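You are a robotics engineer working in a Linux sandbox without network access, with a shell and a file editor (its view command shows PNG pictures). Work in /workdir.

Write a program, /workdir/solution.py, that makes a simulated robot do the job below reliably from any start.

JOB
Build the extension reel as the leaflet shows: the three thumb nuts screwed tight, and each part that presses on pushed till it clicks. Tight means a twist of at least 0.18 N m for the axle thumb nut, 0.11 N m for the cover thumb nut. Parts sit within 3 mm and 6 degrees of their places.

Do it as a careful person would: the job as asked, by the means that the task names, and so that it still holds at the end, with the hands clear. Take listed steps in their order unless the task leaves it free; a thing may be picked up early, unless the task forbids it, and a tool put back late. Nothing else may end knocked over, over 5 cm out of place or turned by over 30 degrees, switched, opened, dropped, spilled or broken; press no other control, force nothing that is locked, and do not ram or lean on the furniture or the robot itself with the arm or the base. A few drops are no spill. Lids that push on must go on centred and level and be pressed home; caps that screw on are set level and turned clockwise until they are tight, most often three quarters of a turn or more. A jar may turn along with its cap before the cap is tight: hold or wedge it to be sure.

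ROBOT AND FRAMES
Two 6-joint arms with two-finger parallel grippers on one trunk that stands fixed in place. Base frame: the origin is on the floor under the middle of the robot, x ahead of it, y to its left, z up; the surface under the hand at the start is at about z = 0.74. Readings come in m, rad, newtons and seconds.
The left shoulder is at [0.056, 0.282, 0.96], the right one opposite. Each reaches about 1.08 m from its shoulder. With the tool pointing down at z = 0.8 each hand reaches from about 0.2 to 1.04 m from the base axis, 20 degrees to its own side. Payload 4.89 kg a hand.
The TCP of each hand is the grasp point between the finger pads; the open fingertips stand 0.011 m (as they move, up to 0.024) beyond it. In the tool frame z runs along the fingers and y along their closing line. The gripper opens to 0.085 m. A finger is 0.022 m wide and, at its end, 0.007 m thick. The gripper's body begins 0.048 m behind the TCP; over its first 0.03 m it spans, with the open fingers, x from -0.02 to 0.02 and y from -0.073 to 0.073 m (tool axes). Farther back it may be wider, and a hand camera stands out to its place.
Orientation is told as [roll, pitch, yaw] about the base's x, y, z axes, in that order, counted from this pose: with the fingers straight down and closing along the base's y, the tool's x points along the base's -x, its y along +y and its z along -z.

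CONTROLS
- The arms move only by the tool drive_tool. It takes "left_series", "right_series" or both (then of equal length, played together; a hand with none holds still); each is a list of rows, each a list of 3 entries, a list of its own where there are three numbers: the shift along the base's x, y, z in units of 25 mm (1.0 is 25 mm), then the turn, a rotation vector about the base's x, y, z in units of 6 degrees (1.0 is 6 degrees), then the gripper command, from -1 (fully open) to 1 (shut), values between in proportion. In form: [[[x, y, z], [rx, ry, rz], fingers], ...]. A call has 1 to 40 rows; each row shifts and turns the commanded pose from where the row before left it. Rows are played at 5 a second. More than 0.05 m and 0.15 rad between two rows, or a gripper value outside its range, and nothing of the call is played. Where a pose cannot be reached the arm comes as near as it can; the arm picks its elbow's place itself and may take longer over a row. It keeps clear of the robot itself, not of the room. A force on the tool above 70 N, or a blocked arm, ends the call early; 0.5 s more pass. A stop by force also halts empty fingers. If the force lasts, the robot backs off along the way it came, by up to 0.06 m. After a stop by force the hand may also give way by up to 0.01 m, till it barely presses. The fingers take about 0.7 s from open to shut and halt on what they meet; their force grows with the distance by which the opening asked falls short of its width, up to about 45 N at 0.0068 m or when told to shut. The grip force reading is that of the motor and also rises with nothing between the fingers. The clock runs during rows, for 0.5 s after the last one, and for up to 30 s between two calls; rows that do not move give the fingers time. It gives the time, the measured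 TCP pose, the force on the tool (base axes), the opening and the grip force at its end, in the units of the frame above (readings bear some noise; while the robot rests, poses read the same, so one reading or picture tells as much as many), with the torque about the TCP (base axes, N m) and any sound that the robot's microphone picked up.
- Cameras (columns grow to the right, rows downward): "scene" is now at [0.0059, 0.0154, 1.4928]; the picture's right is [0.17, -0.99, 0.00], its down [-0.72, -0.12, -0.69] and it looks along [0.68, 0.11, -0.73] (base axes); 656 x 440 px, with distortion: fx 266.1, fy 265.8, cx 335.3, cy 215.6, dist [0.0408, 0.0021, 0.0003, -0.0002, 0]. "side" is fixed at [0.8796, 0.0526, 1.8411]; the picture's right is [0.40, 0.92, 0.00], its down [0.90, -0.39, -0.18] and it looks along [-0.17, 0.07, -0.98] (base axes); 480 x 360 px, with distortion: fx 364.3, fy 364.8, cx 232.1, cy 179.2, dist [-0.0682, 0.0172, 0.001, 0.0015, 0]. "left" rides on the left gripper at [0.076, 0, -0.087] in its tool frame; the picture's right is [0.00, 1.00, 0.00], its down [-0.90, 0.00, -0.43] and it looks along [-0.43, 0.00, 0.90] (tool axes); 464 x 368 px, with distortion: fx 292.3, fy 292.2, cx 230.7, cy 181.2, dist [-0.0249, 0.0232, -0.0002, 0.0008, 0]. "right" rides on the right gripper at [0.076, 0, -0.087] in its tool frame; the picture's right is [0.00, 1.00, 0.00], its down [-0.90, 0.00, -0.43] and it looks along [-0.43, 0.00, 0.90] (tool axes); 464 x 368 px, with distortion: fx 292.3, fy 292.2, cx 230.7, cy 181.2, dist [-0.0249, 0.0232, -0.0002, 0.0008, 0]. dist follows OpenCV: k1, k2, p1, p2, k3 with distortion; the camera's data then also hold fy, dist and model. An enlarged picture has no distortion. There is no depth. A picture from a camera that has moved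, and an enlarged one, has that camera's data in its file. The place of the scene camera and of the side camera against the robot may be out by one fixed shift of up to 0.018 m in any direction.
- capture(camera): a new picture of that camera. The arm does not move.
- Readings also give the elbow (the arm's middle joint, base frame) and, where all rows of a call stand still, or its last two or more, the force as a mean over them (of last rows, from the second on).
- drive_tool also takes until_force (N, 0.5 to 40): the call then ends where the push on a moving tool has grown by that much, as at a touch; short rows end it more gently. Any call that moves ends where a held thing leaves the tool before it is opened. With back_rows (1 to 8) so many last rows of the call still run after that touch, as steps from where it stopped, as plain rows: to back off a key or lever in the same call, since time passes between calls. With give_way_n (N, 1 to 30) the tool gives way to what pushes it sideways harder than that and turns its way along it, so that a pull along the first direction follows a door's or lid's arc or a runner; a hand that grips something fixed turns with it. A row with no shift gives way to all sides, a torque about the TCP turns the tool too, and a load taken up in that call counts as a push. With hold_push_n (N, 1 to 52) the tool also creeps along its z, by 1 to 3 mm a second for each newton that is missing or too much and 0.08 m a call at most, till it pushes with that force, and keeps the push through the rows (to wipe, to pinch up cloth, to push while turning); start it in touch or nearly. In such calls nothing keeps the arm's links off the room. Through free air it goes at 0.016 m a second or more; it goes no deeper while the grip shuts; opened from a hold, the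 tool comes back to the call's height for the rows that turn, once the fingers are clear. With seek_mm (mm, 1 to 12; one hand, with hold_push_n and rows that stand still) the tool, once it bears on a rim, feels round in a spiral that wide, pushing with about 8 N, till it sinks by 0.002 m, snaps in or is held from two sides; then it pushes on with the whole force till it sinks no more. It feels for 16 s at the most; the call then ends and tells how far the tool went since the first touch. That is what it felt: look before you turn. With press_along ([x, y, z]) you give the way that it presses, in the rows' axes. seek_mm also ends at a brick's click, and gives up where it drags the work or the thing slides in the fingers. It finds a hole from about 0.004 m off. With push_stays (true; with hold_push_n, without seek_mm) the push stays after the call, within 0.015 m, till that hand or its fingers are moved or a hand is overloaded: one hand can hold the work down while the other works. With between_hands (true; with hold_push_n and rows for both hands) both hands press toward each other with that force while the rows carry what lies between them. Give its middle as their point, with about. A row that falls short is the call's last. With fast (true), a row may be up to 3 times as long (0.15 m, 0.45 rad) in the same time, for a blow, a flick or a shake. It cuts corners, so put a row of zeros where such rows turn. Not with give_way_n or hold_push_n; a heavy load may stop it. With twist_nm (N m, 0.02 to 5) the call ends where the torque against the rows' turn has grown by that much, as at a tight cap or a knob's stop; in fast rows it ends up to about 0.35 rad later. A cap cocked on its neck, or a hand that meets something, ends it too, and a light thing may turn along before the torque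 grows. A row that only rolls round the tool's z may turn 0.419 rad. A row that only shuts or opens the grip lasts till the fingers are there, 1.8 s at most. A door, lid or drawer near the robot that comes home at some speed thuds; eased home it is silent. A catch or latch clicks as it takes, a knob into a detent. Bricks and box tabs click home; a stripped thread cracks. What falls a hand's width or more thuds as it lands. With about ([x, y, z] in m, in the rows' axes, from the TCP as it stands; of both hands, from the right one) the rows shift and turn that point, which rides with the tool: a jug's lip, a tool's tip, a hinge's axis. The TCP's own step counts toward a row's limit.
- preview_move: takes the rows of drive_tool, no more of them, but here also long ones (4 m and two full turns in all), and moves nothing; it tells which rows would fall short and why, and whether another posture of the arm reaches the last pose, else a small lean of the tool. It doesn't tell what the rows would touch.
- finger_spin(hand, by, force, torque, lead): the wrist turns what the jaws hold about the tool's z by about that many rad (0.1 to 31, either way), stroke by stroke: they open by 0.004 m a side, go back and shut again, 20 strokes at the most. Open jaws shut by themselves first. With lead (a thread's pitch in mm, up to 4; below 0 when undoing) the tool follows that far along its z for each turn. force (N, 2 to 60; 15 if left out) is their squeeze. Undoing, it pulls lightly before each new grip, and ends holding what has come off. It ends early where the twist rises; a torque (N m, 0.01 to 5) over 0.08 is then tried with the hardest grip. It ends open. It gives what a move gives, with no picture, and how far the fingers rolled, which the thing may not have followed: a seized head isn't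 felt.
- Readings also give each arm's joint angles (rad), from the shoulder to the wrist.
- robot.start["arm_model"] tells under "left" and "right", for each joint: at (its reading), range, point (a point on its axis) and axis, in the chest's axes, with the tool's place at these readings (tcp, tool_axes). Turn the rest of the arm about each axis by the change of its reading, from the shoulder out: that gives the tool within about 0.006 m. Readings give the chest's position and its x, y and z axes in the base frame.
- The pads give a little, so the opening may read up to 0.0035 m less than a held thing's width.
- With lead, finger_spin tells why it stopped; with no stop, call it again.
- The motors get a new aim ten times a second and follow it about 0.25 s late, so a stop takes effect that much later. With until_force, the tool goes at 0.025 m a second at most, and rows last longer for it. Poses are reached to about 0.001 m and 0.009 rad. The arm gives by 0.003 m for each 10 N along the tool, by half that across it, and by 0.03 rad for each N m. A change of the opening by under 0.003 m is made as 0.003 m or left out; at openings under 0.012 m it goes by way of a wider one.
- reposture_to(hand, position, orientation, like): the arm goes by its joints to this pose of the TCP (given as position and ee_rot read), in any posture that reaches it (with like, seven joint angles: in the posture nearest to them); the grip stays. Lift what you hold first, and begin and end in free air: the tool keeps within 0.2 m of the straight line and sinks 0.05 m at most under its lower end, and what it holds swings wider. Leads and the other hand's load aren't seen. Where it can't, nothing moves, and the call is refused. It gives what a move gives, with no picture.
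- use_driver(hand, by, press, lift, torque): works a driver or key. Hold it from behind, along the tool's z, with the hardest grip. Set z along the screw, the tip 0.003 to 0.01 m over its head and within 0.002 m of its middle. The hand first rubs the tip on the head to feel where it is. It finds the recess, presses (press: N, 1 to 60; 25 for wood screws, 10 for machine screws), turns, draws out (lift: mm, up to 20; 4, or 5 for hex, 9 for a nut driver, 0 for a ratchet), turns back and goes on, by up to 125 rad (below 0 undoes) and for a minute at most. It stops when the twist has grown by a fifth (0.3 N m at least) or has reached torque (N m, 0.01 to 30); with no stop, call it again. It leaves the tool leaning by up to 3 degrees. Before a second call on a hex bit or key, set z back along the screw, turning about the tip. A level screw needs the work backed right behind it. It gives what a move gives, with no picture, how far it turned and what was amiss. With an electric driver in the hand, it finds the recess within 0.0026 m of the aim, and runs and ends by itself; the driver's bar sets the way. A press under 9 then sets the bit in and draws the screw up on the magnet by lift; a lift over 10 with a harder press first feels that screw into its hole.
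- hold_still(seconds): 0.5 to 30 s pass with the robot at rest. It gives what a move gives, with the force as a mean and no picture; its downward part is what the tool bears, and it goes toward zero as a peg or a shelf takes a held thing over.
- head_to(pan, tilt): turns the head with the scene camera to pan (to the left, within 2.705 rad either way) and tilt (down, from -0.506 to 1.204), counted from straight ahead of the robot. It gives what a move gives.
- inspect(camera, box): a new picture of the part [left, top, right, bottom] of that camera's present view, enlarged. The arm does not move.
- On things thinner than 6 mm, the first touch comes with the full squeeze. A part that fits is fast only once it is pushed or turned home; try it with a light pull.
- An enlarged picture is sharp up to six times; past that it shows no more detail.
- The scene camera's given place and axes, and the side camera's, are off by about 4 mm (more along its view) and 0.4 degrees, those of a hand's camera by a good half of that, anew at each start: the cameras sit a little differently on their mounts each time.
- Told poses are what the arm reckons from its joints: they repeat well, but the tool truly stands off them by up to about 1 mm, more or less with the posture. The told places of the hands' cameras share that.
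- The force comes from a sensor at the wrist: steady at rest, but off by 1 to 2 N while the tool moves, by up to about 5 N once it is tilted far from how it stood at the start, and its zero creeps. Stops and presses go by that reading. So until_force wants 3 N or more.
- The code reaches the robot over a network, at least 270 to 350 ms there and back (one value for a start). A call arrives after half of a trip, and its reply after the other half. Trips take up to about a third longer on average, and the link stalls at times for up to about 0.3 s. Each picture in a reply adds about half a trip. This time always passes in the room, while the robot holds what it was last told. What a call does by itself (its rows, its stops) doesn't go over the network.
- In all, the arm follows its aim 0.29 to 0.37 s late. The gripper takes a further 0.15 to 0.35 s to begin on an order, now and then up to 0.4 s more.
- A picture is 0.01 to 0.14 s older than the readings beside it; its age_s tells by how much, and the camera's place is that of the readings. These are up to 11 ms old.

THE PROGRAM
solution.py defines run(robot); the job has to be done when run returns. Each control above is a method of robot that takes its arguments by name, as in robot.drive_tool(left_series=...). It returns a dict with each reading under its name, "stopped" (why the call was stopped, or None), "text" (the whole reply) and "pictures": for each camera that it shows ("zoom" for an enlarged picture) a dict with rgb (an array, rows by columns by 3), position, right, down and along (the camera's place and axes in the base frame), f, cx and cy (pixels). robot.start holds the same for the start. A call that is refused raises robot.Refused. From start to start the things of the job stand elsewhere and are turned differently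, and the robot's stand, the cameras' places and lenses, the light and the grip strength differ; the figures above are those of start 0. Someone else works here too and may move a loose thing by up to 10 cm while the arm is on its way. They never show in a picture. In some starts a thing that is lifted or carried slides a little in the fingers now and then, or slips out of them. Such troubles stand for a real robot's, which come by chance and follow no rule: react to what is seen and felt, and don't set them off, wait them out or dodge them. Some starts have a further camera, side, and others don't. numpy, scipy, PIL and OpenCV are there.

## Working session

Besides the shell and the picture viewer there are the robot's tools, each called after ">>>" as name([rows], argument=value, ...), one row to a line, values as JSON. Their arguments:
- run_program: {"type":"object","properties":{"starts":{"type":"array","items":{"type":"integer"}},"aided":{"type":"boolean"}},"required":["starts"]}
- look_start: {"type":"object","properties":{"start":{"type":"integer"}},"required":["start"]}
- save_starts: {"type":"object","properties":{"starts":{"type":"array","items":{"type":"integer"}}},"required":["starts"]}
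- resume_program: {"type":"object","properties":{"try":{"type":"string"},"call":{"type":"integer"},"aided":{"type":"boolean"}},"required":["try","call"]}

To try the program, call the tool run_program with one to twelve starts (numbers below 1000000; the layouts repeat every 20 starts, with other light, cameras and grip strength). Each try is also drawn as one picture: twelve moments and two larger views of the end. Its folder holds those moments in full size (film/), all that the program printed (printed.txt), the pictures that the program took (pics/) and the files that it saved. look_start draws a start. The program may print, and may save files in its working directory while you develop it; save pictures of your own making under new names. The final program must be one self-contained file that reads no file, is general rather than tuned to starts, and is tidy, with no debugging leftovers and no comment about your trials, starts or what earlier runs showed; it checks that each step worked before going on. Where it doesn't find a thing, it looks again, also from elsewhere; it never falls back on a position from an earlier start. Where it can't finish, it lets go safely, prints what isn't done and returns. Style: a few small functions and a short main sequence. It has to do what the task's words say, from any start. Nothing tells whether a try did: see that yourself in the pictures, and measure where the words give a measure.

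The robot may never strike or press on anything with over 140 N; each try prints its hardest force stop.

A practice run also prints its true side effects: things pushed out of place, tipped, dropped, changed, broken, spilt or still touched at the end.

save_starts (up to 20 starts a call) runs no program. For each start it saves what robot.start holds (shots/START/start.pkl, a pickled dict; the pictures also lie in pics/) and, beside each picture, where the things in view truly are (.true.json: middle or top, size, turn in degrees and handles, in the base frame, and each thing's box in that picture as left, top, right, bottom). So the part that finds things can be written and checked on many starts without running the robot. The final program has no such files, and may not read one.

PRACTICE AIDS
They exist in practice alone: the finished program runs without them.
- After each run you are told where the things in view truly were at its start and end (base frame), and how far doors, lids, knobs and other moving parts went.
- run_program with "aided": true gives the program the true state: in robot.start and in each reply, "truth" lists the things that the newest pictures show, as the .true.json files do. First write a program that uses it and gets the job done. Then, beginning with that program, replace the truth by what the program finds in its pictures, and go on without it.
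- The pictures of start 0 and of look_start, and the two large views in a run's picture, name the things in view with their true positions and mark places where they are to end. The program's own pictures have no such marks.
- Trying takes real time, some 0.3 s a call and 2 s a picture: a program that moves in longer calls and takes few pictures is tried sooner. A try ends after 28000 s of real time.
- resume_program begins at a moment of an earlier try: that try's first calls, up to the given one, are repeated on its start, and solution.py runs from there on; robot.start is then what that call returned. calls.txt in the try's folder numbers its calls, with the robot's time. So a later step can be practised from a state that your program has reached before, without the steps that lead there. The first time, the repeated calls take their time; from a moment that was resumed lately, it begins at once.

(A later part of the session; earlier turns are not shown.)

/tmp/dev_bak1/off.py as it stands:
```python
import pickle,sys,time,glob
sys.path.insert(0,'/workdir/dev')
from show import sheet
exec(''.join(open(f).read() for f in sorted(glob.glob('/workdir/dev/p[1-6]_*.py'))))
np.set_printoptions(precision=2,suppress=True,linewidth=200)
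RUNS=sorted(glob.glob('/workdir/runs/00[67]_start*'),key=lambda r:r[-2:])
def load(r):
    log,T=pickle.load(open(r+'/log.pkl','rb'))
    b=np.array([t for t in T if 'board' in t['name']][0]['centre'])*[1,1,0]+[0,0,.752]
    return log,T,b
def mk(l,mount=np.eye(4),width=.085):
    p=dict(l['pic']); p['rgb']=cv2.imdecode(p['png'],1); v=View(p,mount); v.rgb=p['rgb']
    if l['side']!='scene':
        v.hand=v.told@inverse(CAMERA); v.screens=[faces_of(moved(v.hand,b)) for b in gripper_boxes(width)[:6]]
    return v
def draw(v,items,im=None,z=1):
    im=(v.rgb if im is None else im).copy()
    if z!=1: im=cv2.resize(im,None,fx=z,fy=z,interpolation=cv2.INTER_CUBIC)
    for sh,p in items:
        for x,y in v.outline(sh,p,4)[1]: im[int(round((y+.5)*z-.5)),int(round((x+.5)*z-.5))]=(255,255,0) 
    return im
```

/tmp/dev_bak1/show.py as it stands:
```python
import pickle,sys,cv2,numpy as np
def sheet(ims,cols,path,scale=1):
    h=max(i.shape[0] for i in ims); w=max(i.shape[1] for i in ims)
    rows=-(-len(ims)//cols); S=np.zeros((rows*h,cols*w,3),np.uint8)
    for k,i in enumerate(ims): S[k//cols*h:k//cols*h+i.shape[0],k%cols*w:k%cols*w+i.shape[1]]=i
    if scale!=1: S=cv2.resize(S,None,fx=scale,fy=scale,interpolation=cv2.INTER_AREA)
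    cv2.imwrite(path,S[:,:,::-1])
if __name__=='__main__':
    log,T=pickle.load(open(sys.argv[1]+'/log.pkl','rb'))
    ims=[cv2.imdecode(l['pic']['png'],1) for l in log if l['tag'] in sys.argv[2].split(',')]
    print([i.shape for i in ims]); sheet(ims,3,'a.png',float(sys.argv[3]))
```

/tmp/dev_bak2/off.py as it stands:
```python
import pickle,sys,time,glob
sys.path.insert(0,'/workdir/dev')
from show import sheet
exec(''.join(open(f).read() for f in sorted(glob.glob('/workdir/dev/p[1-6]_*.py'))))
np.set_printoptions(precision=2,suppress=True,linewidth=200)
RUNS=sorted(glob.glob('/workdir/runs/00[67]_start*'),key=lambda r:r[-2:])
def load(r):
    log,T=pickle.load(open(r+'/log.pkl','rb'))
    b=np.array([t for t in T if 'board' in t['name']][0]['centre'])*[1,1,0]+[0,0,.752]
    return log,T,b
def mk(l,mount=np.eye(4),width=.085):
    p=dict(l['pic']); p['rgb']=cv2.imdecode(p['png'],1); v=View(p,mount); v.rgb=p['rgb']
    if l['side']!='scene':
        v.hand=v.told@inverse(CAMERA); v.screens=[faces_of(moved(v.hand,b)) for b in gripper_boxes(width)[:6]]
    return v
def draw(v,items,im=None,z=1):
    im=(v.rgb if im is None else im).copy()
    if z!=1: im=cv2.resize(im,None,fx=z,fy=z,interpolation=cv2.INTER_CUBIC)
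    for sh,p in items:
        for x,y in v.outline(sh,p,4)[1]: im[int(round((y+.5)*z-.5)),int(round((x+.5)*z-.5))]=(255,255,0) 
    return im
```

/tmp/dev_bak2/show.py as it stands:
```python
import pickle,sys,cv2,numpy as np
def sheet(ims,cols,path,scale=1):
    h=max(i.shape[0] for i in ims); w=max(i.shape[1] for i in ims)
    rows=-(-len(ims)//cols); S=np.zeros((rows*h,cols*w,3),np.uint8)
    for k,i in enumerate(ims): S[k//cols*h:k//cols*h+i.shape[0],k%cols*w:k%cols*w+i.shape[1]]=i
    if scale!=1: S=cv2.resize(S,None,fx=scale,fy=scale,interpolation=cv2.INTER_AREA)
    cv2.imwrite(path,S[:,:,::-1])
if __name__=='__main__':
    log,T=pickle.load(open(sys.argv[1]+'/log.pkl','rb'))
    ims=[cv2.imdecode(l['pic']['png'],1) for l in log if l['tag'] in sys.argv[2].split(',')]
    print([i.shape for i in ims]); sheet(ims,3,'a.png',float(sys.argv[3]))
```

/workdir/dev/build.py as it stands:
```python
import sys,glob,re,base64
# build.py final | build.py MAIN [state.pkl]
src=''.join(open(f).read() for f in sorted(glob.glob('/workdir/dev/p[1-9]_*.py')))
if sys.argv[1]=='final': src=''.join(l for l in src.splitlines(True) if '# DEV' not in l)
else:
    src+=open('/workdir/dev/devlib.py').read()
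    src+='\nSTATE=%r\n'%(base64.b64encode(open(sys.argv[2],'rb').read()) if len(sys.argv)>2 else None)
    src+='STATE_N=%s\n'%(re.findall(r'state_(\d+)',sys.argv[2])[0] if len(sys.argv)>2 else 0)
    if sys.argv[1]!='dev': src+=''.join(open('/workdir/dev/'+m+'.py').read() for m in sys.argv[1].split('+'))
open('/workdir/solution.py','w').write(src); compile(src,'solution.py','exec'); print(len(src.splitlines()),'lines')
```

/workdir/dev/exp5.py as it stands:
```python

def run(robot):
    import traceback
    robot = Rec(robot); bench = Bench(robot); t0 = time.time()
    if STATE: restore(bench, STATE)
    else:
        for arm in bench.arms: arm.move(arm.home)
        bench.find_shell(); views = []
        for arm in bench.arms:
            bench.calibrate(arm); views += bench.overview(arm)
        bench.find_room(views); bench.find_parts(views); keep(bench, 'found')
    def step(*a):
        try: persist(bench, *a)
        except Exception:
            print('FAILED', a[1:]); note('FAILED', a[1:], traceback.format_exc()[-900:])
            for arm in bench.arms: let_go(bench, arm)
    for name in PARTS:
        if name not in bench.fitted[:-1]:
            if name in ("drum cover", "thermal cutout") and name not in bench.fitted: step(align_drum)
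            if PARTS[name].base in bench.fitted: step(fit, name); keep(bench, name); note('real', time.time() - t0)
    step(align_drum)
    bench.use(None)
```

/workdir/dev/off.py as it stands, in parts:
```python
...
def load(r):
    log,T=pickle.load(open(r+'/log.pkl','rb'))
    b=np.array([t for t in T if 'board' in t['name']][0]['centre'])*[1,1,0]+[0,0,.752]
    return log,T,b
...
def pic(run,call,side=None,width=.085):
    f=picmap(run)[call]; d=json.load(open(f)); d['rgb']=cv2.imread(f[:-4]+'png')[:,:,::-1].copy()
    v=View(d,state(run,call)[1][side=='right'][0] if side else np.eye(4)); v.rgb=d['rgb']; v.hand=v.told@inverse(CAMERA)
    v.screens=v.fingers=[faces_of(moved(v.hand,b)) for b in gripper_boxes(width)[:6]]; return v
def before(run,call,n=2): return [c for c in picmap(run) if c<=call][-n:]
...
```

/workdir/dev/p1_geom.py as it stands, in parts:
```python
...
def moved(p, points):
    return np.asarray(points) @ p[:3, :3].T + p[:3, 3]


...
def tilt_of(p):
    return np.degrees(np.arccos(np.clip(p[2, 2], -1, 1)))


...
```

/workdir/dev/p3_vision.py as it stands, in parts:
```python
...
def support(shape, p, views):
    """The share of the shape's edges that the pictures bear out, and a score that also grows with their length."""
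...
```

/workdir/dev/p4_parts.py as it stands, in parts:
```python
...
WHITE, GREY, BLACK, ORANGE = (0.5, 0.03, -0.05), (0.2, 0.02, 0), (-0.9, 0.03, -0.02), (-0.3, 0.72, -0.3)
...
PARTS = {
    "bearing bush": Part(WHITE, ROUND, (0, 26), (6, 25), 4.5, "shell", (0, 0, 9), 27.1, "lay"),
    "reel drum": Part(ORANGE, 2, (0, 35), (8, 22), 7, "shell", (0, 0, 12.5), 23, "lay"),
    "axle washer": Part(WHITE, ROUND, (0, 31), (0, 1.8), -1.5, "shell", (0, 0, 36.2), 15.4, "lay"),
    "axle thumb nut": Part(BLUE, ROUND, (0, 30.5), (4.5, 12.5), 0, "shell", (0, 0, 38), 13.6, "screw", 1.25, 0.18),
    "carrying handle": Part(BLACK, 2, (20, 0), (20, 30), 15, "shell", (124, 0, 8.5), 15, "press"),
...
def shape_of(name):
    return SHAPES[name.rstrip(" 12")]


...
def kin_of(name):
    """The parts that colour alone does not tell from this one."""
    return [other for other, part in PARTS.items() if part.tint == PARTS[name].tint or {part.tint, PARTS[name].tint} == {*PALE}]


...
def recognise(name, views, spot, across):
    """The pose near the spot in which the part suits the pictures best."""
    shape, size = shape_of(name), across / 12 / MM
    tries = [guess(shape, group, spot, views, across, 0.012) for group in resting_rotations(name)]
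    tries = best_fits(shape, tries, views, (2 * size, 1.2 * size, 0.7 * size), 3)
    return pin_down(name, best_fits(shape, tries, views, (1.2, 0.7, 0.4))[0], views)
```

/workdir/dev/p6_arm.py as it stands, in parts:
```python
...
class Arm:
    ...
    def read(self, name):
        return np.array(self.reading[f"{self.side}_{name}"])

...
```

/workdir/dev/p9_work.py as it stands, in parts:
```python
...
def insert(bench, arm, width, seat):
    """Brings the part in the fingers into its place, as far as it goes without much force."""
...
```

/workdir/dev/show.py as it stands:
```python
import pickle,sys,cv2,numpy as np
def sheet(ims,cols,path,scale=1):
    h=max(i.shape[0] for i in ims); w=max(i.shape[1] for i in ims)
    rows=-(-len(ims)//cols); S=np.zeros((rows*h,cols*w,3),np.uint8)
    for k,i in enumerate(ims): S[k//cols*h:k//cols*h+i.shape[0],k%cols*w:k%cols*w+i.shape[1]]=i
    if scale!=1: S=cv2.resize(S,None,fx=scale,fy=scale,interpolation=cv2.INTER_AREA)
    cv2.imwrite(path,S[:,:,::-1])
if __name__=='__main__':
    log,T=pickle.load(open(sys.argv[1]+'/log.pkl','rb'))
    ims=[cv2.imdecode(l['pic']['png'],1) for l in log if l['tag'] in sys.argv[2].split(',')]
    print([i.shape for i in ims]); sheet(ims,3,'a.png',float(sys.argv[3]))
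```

View /workdir/a.png

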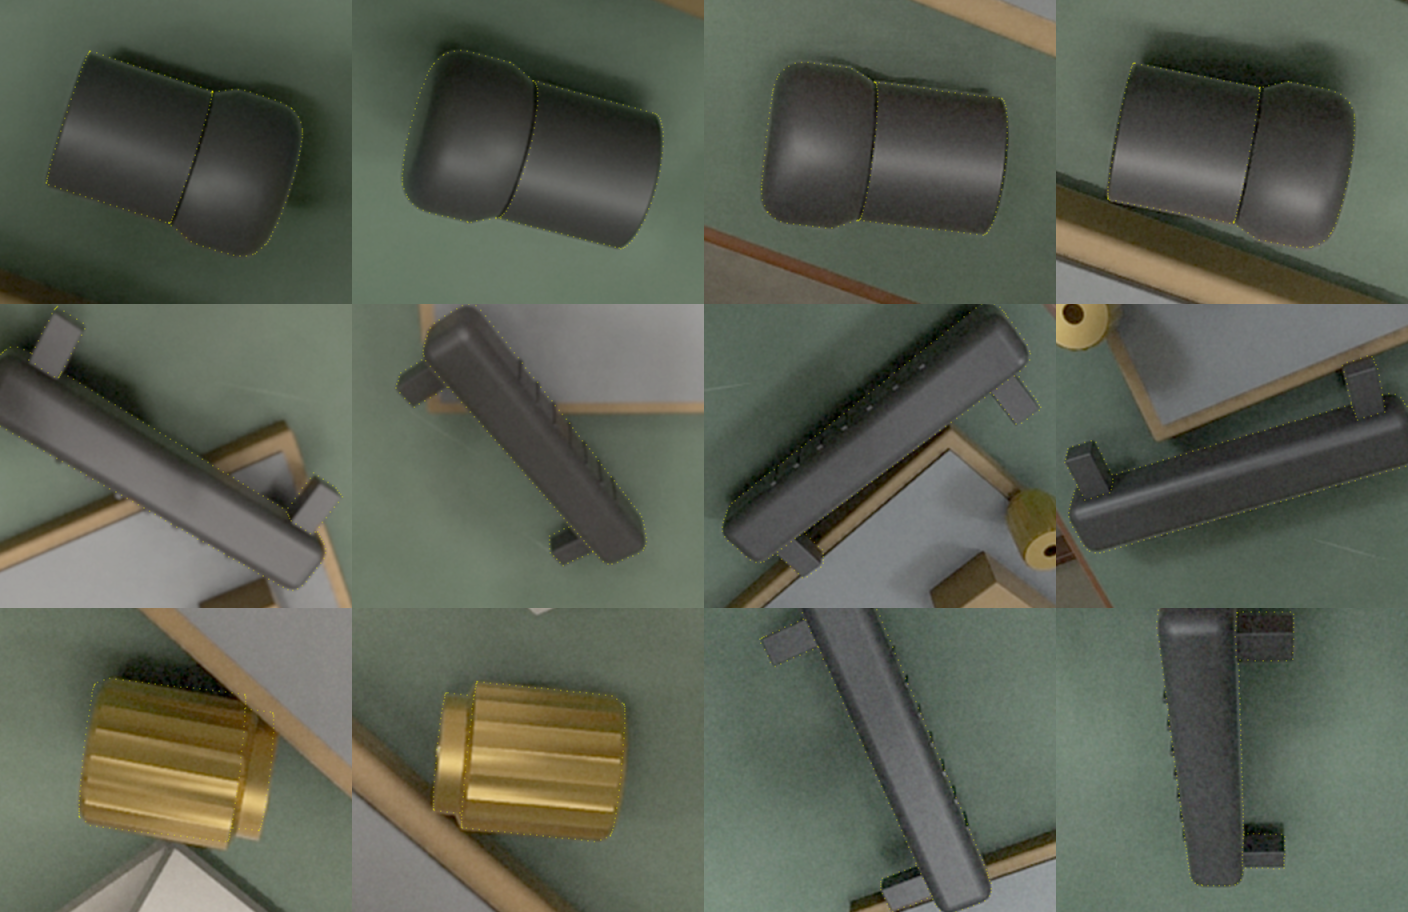

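```bash
cd /workdir; cat > dev/ts.py <<'EOF'
"""recognition test set: python3 ts.py [patchfile]"""
import sys; sys.path.insert(0,'/workdir/dev')
from off import *
from multiprocessing import Pool
def truth(n):
    out=[]
    for f in glob.glob('/workdir/shots/%d/pics/*.true.json'%(n%20)):
        out+=[t for t in json.load(open(f))['things'] if not any(np.allclose(t['centre'],o['centre'],atol=.003) for o in out)]
    return out
def cases():
    out=[]
    for r in sorted(glob.glob('/workdir/runs/01[46]_start*')):
        run=os.path.basename(r); T=truth(int(run.split('start')[1])); seen=set()
        by=[t for t in T if 'board' in t['name']][0]['centre'][1]
        for l in open(r+'/notes.txt'):
            if 'KEPT found' in l: break
            m=re.match(r'(\d+) \d+s identify (.*?) \[(.*?)\]',l)
            if not m or m[1] in seen: continue
            seen.add(m[1]); spot=np.array(m[3].split(),float); first=m[2]
            kin=[k for k in kin_of(first) if not k.endswith('2')]
            if PARTS[first].tint==ORANGE: kin=[first]
            for k in kin:
                near=[t for t in T if t['name']==k.rstrip(' 12') and np.linalg.norm((t['centre']-spot)[:2])<0.012+0.4*shape_of(k).radius]
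                far=not [t for t in T if t['name']==k.rstrip(' 12') and np.linalg.norm((t['centre']-spot)[:2])<0.1]
                if near or (far and (k==first or int(m[1])%2)): out.append((run,int(m[1]),k,spot,'left' if spot[1]>by else 'right',near[0] if near else None))
    out.append(('016_start46',485,'cover thumb nut 1',np.array([.96,-.19,.75]),'right',dict(centre=[.962,-.193,.75],tilt=90)))
    return out
def one(c):
    run,call,n,spot,side,t=c; sh=shape_of(n); t0=time.time()
    views=[pic(run,k,side) for k in before(run,call)]
    p=recognise(n,views,spot,0.01+0.4*sh.radius); s=support(sh,p,views)
    err=np.linalg.norm(moved(p,sh.middle)-t['centre'])*1e3 if t else None
    return c,p,float(s[0]),float(s[1]),err,time.time()-t0
if __name__=='__main__':
    for f in sys.argv[1:]: exec(open(f).read() if f.endswith('.py') else f)
    R=Pool(2).map(one,cases(),4); pickle.dump(R,open('/tmp/ts.pkl','wb'))
    ok=lambda r: r[4]<(4 if shape_of(r[0][2]).radius<.08 else 9) and abs(tilt_of(r[1])-r[0][5]['tilt'])<6
    pos=[r for r in R if r[0][5]]; neg=[r for r in R if not r[0][5]]
    print(len(pos),'pos',len(neg),'neg; %.1fs each; wrong:'%np.mean([r[5] for r in R]),[(r[0][0][-2:],r[0][1],r[0][2][-6:],round(r[4]),round(tilt_of(r[1])),r[0][5]['tilt'],round(r[2],2)) for r in pos if not ok(r)])
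    f=lambda r:'%s/%d %s %.2f %d'%(r[0][0][-2:],r[0][1],r[0][2][-6:],r[2],r[3])
    print('low share',[f(r) for r in sorted(filter(ok,pos),key=lambda r:r[2])[:5]],'median %.2f'%np.median([r[2] for r in pos]))
    print('neg share',[f(r) for r in sorted(neg,key=lambda r:-r[2])[:5]])
EOF
time OMP_NUM_THREADS=1 python3 dev/ts.py
```

```text
160 pos 93 neg; 0.8s each; wrong: [('23', 79, 'handle', 14, 4, 102, 0.56), ('43', 79, 'handle', 13, 3, 102, 0.52), ('46', 79, 'handle', 10, 172, 0, 0.59), ('50', 79, 'handle', 9, 167, 83, 0.43), ('50', 123, 'handle', 11, 5, 83, 0.41), ('55', 137, 'button', 2, 78, 90, 0.73), ('59', 101, 'k grip', 5, 88, 86, 0.51), ('46', 485, ' nut 1', 5, 80, 90, 0.43)]
low share ['55/97 k grip 0.56 147', '41/79 handle 0.56 158', '24/101 cutout 0.58 134', '41/97 k grip 0.61 187', '46/115  nut 1 0.61 209'] median 0.77
neg share ['40/97 handle 0.65 198', '22/97 handle 0.58 168', '20/101 cutout 0.58 111', '22/101 handle 0.57 179', '48/101 handle 0.57 177']
real	1m40.886s
user	3m13.077s
sys	0m0.805s
```

```bash
cd /workdir/dev && wc -l p[1-9]_*.py devlib.py exp5.py build.py && cat p1_geom.py p2_kin.py p3_vision.py
```

```text
  179 p1_geom.py
   41 p2_kin.py
  147 p3_vision.py
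  142 p4_parts.py
  113 p5_world.py
  175 p6_arm.py
  115 p7_plan.py
  225 p8_bench.py
  388 p9_work.py
   44 devlib.py
   22 exp5.py
   10 build.py
 1601 total
"""Builds the extension reel: finds each part by its edges, stands it up if it lies, and fits it."""
import contextlib
import functools
import itertools
from dataclasses import dataclass

import cv2
import numpy as np
from scipy.ndimage import gaussian_filter
from scipy.spatial import ConvexHull

MM = 1e-3
X, Y, Z = np.eye(3)
DOWN = np.diag([-1.0, 1.0, -1.0])


# ---------------------------------------------------------------- poses

def unit(v):
    return np.asarray(v, float) / (np.linalg.norm(v) + 1e-12)


def turn(vector):
    return cv2.Rodrigues(np.asarray(vector, float))[0]


def turn_vector(rotation):
    return cv2.Rodrigues(np.ascontiguousarray(rotation))[0].ravel()


def turn_onto(a, b):
    """The least rotation that takes direction a to direction b."""
    axis = np.cross(a, b)
    if np.linalg.norm(axis) < 1e-9:
        return np.eye(3) if np.dot(a, b) > 0 else turn(np.pi * unit(np.cross(a, [0.6, 0.7, 0.4])))
    return turn(unit(axis) * np.arctan2(np.linalg.norm(axis), np.dot(a, b)))


def pose(place=(0, 0, 0), rotation=np.eye(3)):
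    result = np.eye(4)
    result[:3, :3], result[:3, 3] = rotation, place
    return result


def inverse(p):
    return pose(-p[:3, :3].T @ p[:3, 3], p[:3, :3].T)


def moved(p, points):
    return np.asarray(points) @ p[:3, :3].T + p[:3, 3]


def shifted(p, by):
    return pose(p[:3, 3] + by, p[:3, :3])


def nudged(p, step):
    """Pose p after a shift (first three numbers) and a turn about its own origin (last three)."""
    return pose(p[:3, 3] + step[:3], turn(step[3:6]) @ p[:3, :3])


def difference(a, b):
    """The step that nudges pose b into pose a."""
    return np.r_[a[:3, 3] - b[:3, 3], turn_vector(a[:3, :3] @ b[:3, :3].T)]


def tilt_of(p):
    return np.degrees(np.arccos(np.clip(p[2, 2], -1, 1)))


def yaw_of(p):
    return np.arctan2(p[1, 0] - p[0, 1], p[0, 0] + p[1, 1])


def levelled(p):
    return pose(p[:3, 3], turn(Z * yaw_of(p)))


# ---------------------------------------------------------------- shapes (given in mm)

def ring(radius, z, at=(0, 0)):
    angles = np.linspace(0, 2 * np.pi, 96 if radius > 25 else 48 if radius > 5 else 24, endpoint=False)
    radius *= 1 + (np.pi / len(angles)) ** 2 / 3
    return np.c_[at[0] + radius * np.cos(angles), at[1] + radius * np.sin(angles), np.full(len(angles), z)] * MM


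def lathe(*profile, at=(0, 0)):
    return np.vstack([ring(radius, z, at) for radius, z in profile])


def rounded(radius, z, fillet):
    """The profile of a top edge at (radius, z) that is rounded off."""
    return [(radius - fillet * (1 - np.cos(a)), z - fillet * (1 - np.sin(a))) for a in np.linspace(0, np.pi / 2, 5)]


def oblong(length, width, z, at=(0, 0)):
    return np.array([(at[0] + a * length / 2, at[1] + b * width / 2, z)
                     for a, b in ((1, 1), (-1, 1), (-1, -1), (1, -1))]) * MM


def block(length, width, foot, top, at=(0, 0), fillet=0.0, chamfer=0.0):
    corners = np.array(list(itertools.product((-1, 1), repeat=3)))
    ball = [unit(v) for v in itertools.product((0, 1, 2), repeat=3) if 2 in v]
    cuts = [fillet * (1 - v) for v in ball] if fillet else chamfer * (1 - np.eye(3)) if chamfer else [0]
    half = np.array([length, width, top - foot]) / 2
    return (np.vstack([corners * (half - cut) for cut in cuts]) + [*at, (foot + top) / 2]) * MM


def tube(inner, outer, foot, top):
    """A round wall, as convex pieces."""
    walls = np.stack([ring(radius, z) for radius in (inner, outer) for z in (foot, top)])
    return [walls[:, np.arange(k, k + 7, 3) % 96].reshape(-1, 3) for k in range(0, 96, 6)]


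def on_side(line, x):
    """A flat line set upright on the face at x."""
    return np.c_[np.full(len(line), x * MM), line[:, 0] * np.sign(x), line[:, 1]]


def on_foot(line):
    return line[::-1]


def faces_of(points):
    planes = ConvexHull(points).equations
    return planes[np.unique(np.round(planes, 4), axis=0, return_index=True)[1]]


def crosses(faces, eye, points, slack=0.15 * MM):
    """Whether the line of sight from the eye to each point passes through a convex solid."""
    start = faces[:, :3] @ eye + faces[:, 3] + slack
    slope = (points - eye) @ faces[:, :3].T + 1e-12
    hit = -start / slope
    enter = np.where(slope < 0, hit, 0).max(1)
    leave = np.where(slope > 0, hit, 1).min(1)
    return enter < leave


class Shape:
    """Convex solids whose outlines show, closed lines (holes, rims) that show from their open side,
    and further convex bulk that only takes up room."""

    def __init__(self, solids=(), lines=(), bulk=()):
        self.solids, self.lines, self.body = list(solids), list(lines), [*solids, *bulk]
        self.faces = [faces_of(solid) for solid in self.body]
        self.points = np.vstack([*solids, *lines])
        self.middle = (self.points.min(0) + self.points.max(0)) / 2
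        self.radius = np.linalg.norm(self.points - self.middle, axis=1).max()

    def edges(self, eye, spacing):
        """Points on the edges that show from the eye (own frame), and the edges' directions there."""
        sight = turn_onto(unit(self.middle - eye), Z)
        found = []
        for index, solid in enumerate(self.solids):
            seen = (solid - eye) @ sight.T
            outline = solid[cv2.convexHull((seen[:, :2] / seen[:, 2:]).astype(np.float32), returnPoints=False).ravel()]
            found.append((*along(outline, spacing), index))
        for line in self.lines:
            if np.cross(line[1] - line[0], line[2] - line[1]) @ (eye - line[0]) > 0:
                found.append((*along(line, spacing), -1))
        points, ways = (np.vstack([f[k] for f in found] + [np.zeros((0, 3))]) for k in (0, 1))
        owner = np.concatenate([np.full(len(f[0]), f[2]) for f in found] + [[]])
        shows = np.ones(len(points), bool)
        for index, faces in enumerate(self.faces):
            other = shows & (owner != index)
            shows[other] = ~crosses(faces, eye, points[other])
        return points[shows], ways[shows]


def along(loop, spacing):
    steps = np.roll(loop, -1, axis=0) - loop
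    lengths = np.linalg.norm(steps, axis=1) + 1e-12
    ends = np.cumsum(lengths)
    count = max(4, int(ends[-1] / spacing))
    at = (np.arange(count) + 0.5) * ends[-1] / count
    index = np.searchsorted(ends, at)
    ways = steps[index] / lengths[index, None]
    return loop[index] + ways * (at - ends[index] + lengths[index])[:, None], ways


# ---------------------------------------------------------------- the arms' geometry

PAN_AXIS = np.array([0.06, 0.42, 0.96])
UPPER_ARM, FOREARM, SIDESTEP, WRIST, HAND = 0.425, 0.392, 0.134, 0.100, 0.242
JOINT_LOW = np.array([-1.3, -0.9, 0.30, -0.9, 0.30, -2.95])
JOINT_HIGH = np.array([1.6, 1.6, 2.65, 4.0, 2.84, 2.95])
CAMERA = pose([0.0757, 0, -0.0863], turn(Y * -0.4451) @ turn(Z * np.pi / 2))
MIRROR = {"left": np.eye(4), "right": np.diag([1.0, -1.0, 1.0, 1.0])}


def posture(side, hands):
    """For a stack of hand poses: joint angles (NaN where out of reach), and points along the arm."""
    hands = MIRROR[side] @ np.reshape(hands, (-1, 4, 4)) @ MIRROR[side]
    fingers = hands[:, :3, 2]
    knuckle = hands[:, :3, 3] - HAND * fingers - PAN_AXIS
    with np.errstate(invalid="ignore"):
        pan = -np.arctan2(knuckle[:, 1], knuckle[:, 0]) - np.arcsin(SIDESTEP / np.hypot(*knuckle[:, :2].T))
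        ahead, aside = np.c_[np.cos(pan), -np.sin(pan), 0 * pan], np.c_[np.sin(pan), np.cos(pan), 0 * pan]
        link = np.cross(fingers, aside)
        link /= np.linalg.norm(link, axis=1)[:, None]
        wrist = knuckle - WRIST * link
        out, up = (wrist * ahead).sum(1), wrist[:, 2]
        elbow = np.arccos((out ** 2 + up ** 2 - UPPER_ARM ** 2 - FOREARM ** 2) / (2 * UPPER_ARM * FOREARM))
    lift = np.arctan2(out, up) - np.arctan2(FOREARM * np.sin(elbow), UPPER_ARM + FOREARM * np.cos(elbow))
    pitch = lift + elbow - np.arctan2(-link[:, 2], (link * ahead).sum(1))
    lean = np.arccos(-(fingers * aside).sum(1))
    roll = np.arctan2(-(hands[:, :3, 1] * link).sum(1), -(hands[:, :3, 0] * link).sum(1))
    angles = np.c_[pan, lift, elbow, pitch, lean, roll]
    angles[~((angles > JOINT_LOW) & (angles < JOINT_HIGH)).all(1)] = np.nan
    bend = UPPER_ARM * (np.sin(lift)[:, None] * ahead + np.cos(lift)[:, None] * Z)
    motor = wrist + SIDESTEP * aside
    bones = np.stack([bend, (bend + motor) / 2, motor, wrist, knuckle, knuckle + 0.07 * fingers], axis=1)
    return angles, (bones + PAN_AXIS) * MIRROR[side].diagonal()[:3]


def hand_rotation(side, angles):
    pan, lift, elbow, pitch, lean, roll = angles
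    rotation = turn(-Z * pan) @ turn(Y * (lift + elbow - pitch)) @ turn(X * (lean - np.pi / 2)) @ turn(Z * roll) @ DOWN
    return MIRROR[side][:3, :3] @ rotation @ MIRROR[side][:3, :3]


# ---------------------------------------------------------------- seeing

class View:
    """An undistorted picture, its camera, and the convex things that stand in its way."""

    def __init__(self, picture, mount=np.eye(4)):
        u, _, v = np.linalg.svd(np.array([picture[key] for key in ("right", "down", "along")], float).T)
        self.told = pose(picture["position"], u @ v)
        self.camera = self.told @ mount
        self.f, self.centre = picture["f"], np.array([picture["cx"], picture["cy"]])
        self.image = cv2.GaussianBlur(picture["rgb"].astype(np.float32), (0, 0), 0.7)
        self.size = np.array(self.image.shape[1::-1])
        self.screens, self.slopes = [], {}

    def project(self, points):
        seen = moved(inverse(self.camera), points)
        return seen[..., :2] / seen[..., 2:] * self.f + self.centre

    def scale(self, point):
        """Pixels per metre at a point."""
        return self.f / moved(inverse(self.camera), point)[2]

    def shows(self, points):
        pixels = self.project(points)
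        clear = ((pixels > 3) & (pixels < self.size - 4)).all(1)
        for faces in self.screens:
            clear[clear] = ~crosses(faces, self.camera[:3, 3], points[clear])
        return clear

    def outline(self, shape, p, gap=5):
        """The shape's visible edge points at pose p, about gap pixels apart: places, pixels and normals."""
        points, ways = shape.edges(moved(inverse(p), self.camera[:3, 3]), gap / self.scale(moved(p, shape.middle)))
        points, ahead = moved(p, points), moved(p, points + ways * 1e-4)
        clear = self.shows(points)
        pixels = self.project(points[clear])
        normals = (self.project(ahead[clear]) - pixels)[:, ::-1] * [1, -1]
        return points[clear], pixels, normals / (np.linalg.norm(normals, axis=1)[:, None] + 1e-12)

    def directions(self, shrink):
        """The picture's edge directions as (cos, sin) of twice their angle, fading where edges are faint."""
        if shrink not in self.slopes:
            small = cv2.resize(np.sqrt(self.image + 4), None, fx=1 / shrink, fy=1 / shrink, interpolation=cv2.INTER_AREA)
            gy, gx = np.gradient(cv2.GaussianBlur(small, (0, 0), 0.6), axis=(0, 1))
            xx, yy, xy = (gx * gx).sum(2), (gy * gy).sum(2), (gx * gy).sum(2)
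            field = np.dstack([xx - yy, 2 * xy]) / (xx + yy + 6 * np.median(xx + yy) + 0.004)[..., None]
            self.slopes[shrink] = cv2.GaussianBlur(field, (0, 0), 0.6)
        return self.slopes[shrink]

    def agreement(self, pixels, normals, shrink, reach=0):
        """How well the picture's edges follow these edge points, summed, for all shifts within reach."""
        field = np.pad(self.directions(shrink), ((reach + 1,) * 2, (reach + 1,) * 2, (0, 0)))
        windows = np.lib.stride_tricks.sliding_window_view(field, (2 * reach + 1,) * 2, axis=(0, 1))
        column, row = np.round((pixels + 0.5) / shrink + 0.5).astype(int).T
        doubled = np.c_[normals[:, 0] ** 2 - normals[:, 1] ** 2, 2 * normals[:, 0] * normals[:, 1]]
        return np.tensordot(doubled.astype(np.float32), windows[row, column], 2)

    def nearest_edges(self, pixels, normals, reach):
        """How far the picture's edge lies from each point along its normal, and how distinct it is."""
        offsets = np.arange(-reach - 2, reach + 2.1, 0.5)
        profile = 0
        for aside in (-2.4, -1.2, 0, 1.2, 2.4):
            at = (pixels + aside * normals[:, ::-1] * [1, -1])[:, None] + offsets[:, None] * normals[:, None]
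            profile += cv2.remap(self.image, at.astype(np.float32), None, cv2.INTER_LINEAR, None, cv2.BORDER_REPLICATE) / 5
        slope = np.linalg.norm(profile[:, 4:] - profile[:, :-4], axis=2)
        before, here, after, offsets = slope[:, :-2], slope[:, 1:-1], slope[:, 2:], offsets[3:-3]
        merit = (here >= before) * (here > after) * np.sqrt(here) * np.exp(-0.8 * (offsets / reach) ** 2)
        best = np.arange(len(pixels)), merit.argmax(1)
        a, b, c, found = before[best], here[best], after[best], merit[best] > 0
        return offsets[best[1]] + found * 0.25 * (a - c) / np.minimum(a - 2 * b + c, -1e-6), found * b / (b + 6)


def edge_equations(shape, p, view, reach, snap):
    """Linear equations for a step of the pose (6 columns) and of the camera on its mount (6 more)."""
    points, pixels, normals = view.outline(shape, p)
    if len(points) < 4:
        return np.zeros((0, 12)), np.zeros(0), np.zeros(0)
    scale, jump = view.scale(points.mean(0)), np.zeros(2)
    if snap:
        cells = int(snap * scale / 2) + 1
        votes = view.agreement(pixels, normals, 2, cells)
        jump = 2.0 * (np.array(np.unravel_index(votes.argmax(), votes.shape))[::-1] - cells)
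    span = max(2, round(reach * scale))
    offsets, weights = view.nearest_edges(pixels + jump, normals, span)
    seen = moved(inverse(view.camera), points)
    local = np.c_[normals, -(normals * seen[:, :2]).sum(1) / seen[:, 2]] * view.f / seen[:, 2:]
    pull = local @ view.camera[:3, :3].T
    rows = np.c_[pull, np.cross(points - p[:3, 3], pull), -local, -np.cross(seen, local)]
    return rows / span, (offsets + normals @ jump) / span, weights


def refine(shape, p, views, freedom, reaches=(2, 1.2, 0.7, 0.4, 0.25), snap=0.0, calibrate=False):
    """Moves pose p till the shape's edges lie on the pictures' edges; freedom is the covariance of p.

    With calibrate, the views' camera is also moved on its mount."""
    start, stiffness = p, np.zeros((12, 12))
    stiffness[:6, :6] = np.linalg.inv(freedom)
    stiffness[6:, 6:] = np.diag(1 / np.repeat([0.003, 0.006], 3) ** 2 if calibrate else np.full(6, 1e16))
    for index, reach in enumerate(reaches):
        blocks = [edge_equations(shape, p, view, reach * MM, snap * (index == 0)) for view in views]
        rows, offsets, weights = (np.concatenate(column) for column in zip(*blocks))
        mount = difference(inverse(views[0].told) @ views[0].camera, np.eye(4))
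        back, step, trust = np.r_[difference(start, p), -mount * calibrate], np.zeros(12), weights
        for _ in range(5):
            step = np.linalg.solve(rows.T @ (rows * trust[:, None]) + stiffness, rows.T @ (trust * offsets) + stiffness @ back)
            trust = weights / (1 + ((offsets - rows @ step) / 0.25) ** 2)
        p = nudged(p, step)
        for view in views if calibrate else ():
            view.camera = view.camera @ nudged(np.eye(4), step[6:])
    return p


def freedom(shift, angle, axes=np.eye(3)):
    """A pose's covariance from its spread along (mm) and about (degrees) three axes."""
    spread = np.r_[np.ones(3) * shift * MM, np.radians(np.ones(3) * angle)]
    frame = np.kron(np.eye(2), axes)
    return frame @ np.diag(spread ** 2) @ frame.T


def support(shape, p, views):
    """The share of the shape's edges that the pictures bear out, and a score that also grows with their length."""
    votes, count = 0.0, 0
    for view in views:
        _, pixels, normals = view.outline(shape, p, 3)
        votes, count = votes + view.agreement(pixels, normals, 2).sum(), count + len(pixels)
    return votes / (count + 10), votes - 0.25 * count


def guess(shape, rotations, middle, views, across, heights):
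    """The rotation, and the place near this middle, that suit the pictures best."""
    cell = across / 12
    steps = np.arange(-across, across + cell / 2, cell)
    shifts = np.stack(np.meshgrid(steps, steps, np.arange(-heights, heights + cell / 2, cell)), -1).reshape(-1, 3)
    layouts = []
    for view in views:
        shrink = max(1, round(cell * view.scale(middle)))
        cells = np.round((view.project(middle + shifts) - view.project(middle)) / shrink).astype(int)
        layouts.append((view, shrink, np.abs(cells).max(), cells))
    found = []
    for rotation in rotations:
        p, total = pose(middle - rotation @ shape.middle, rotation), 0
        for view, shrink, reach, cells in layouts:
            _, pixels, normals = view.outline(shape, p, 2.5 * shrink)
            total += view.agreement(pixels, normals, shrink, reach)[cells[:, 1] + reach, cells[:, 0] + reach] - 0.15 * len(pixels)
        found.append((total.max(), shifted(p, shifts[total.argmax()])))
    return max(found, key=lambda entry: entry[0])[1]
```

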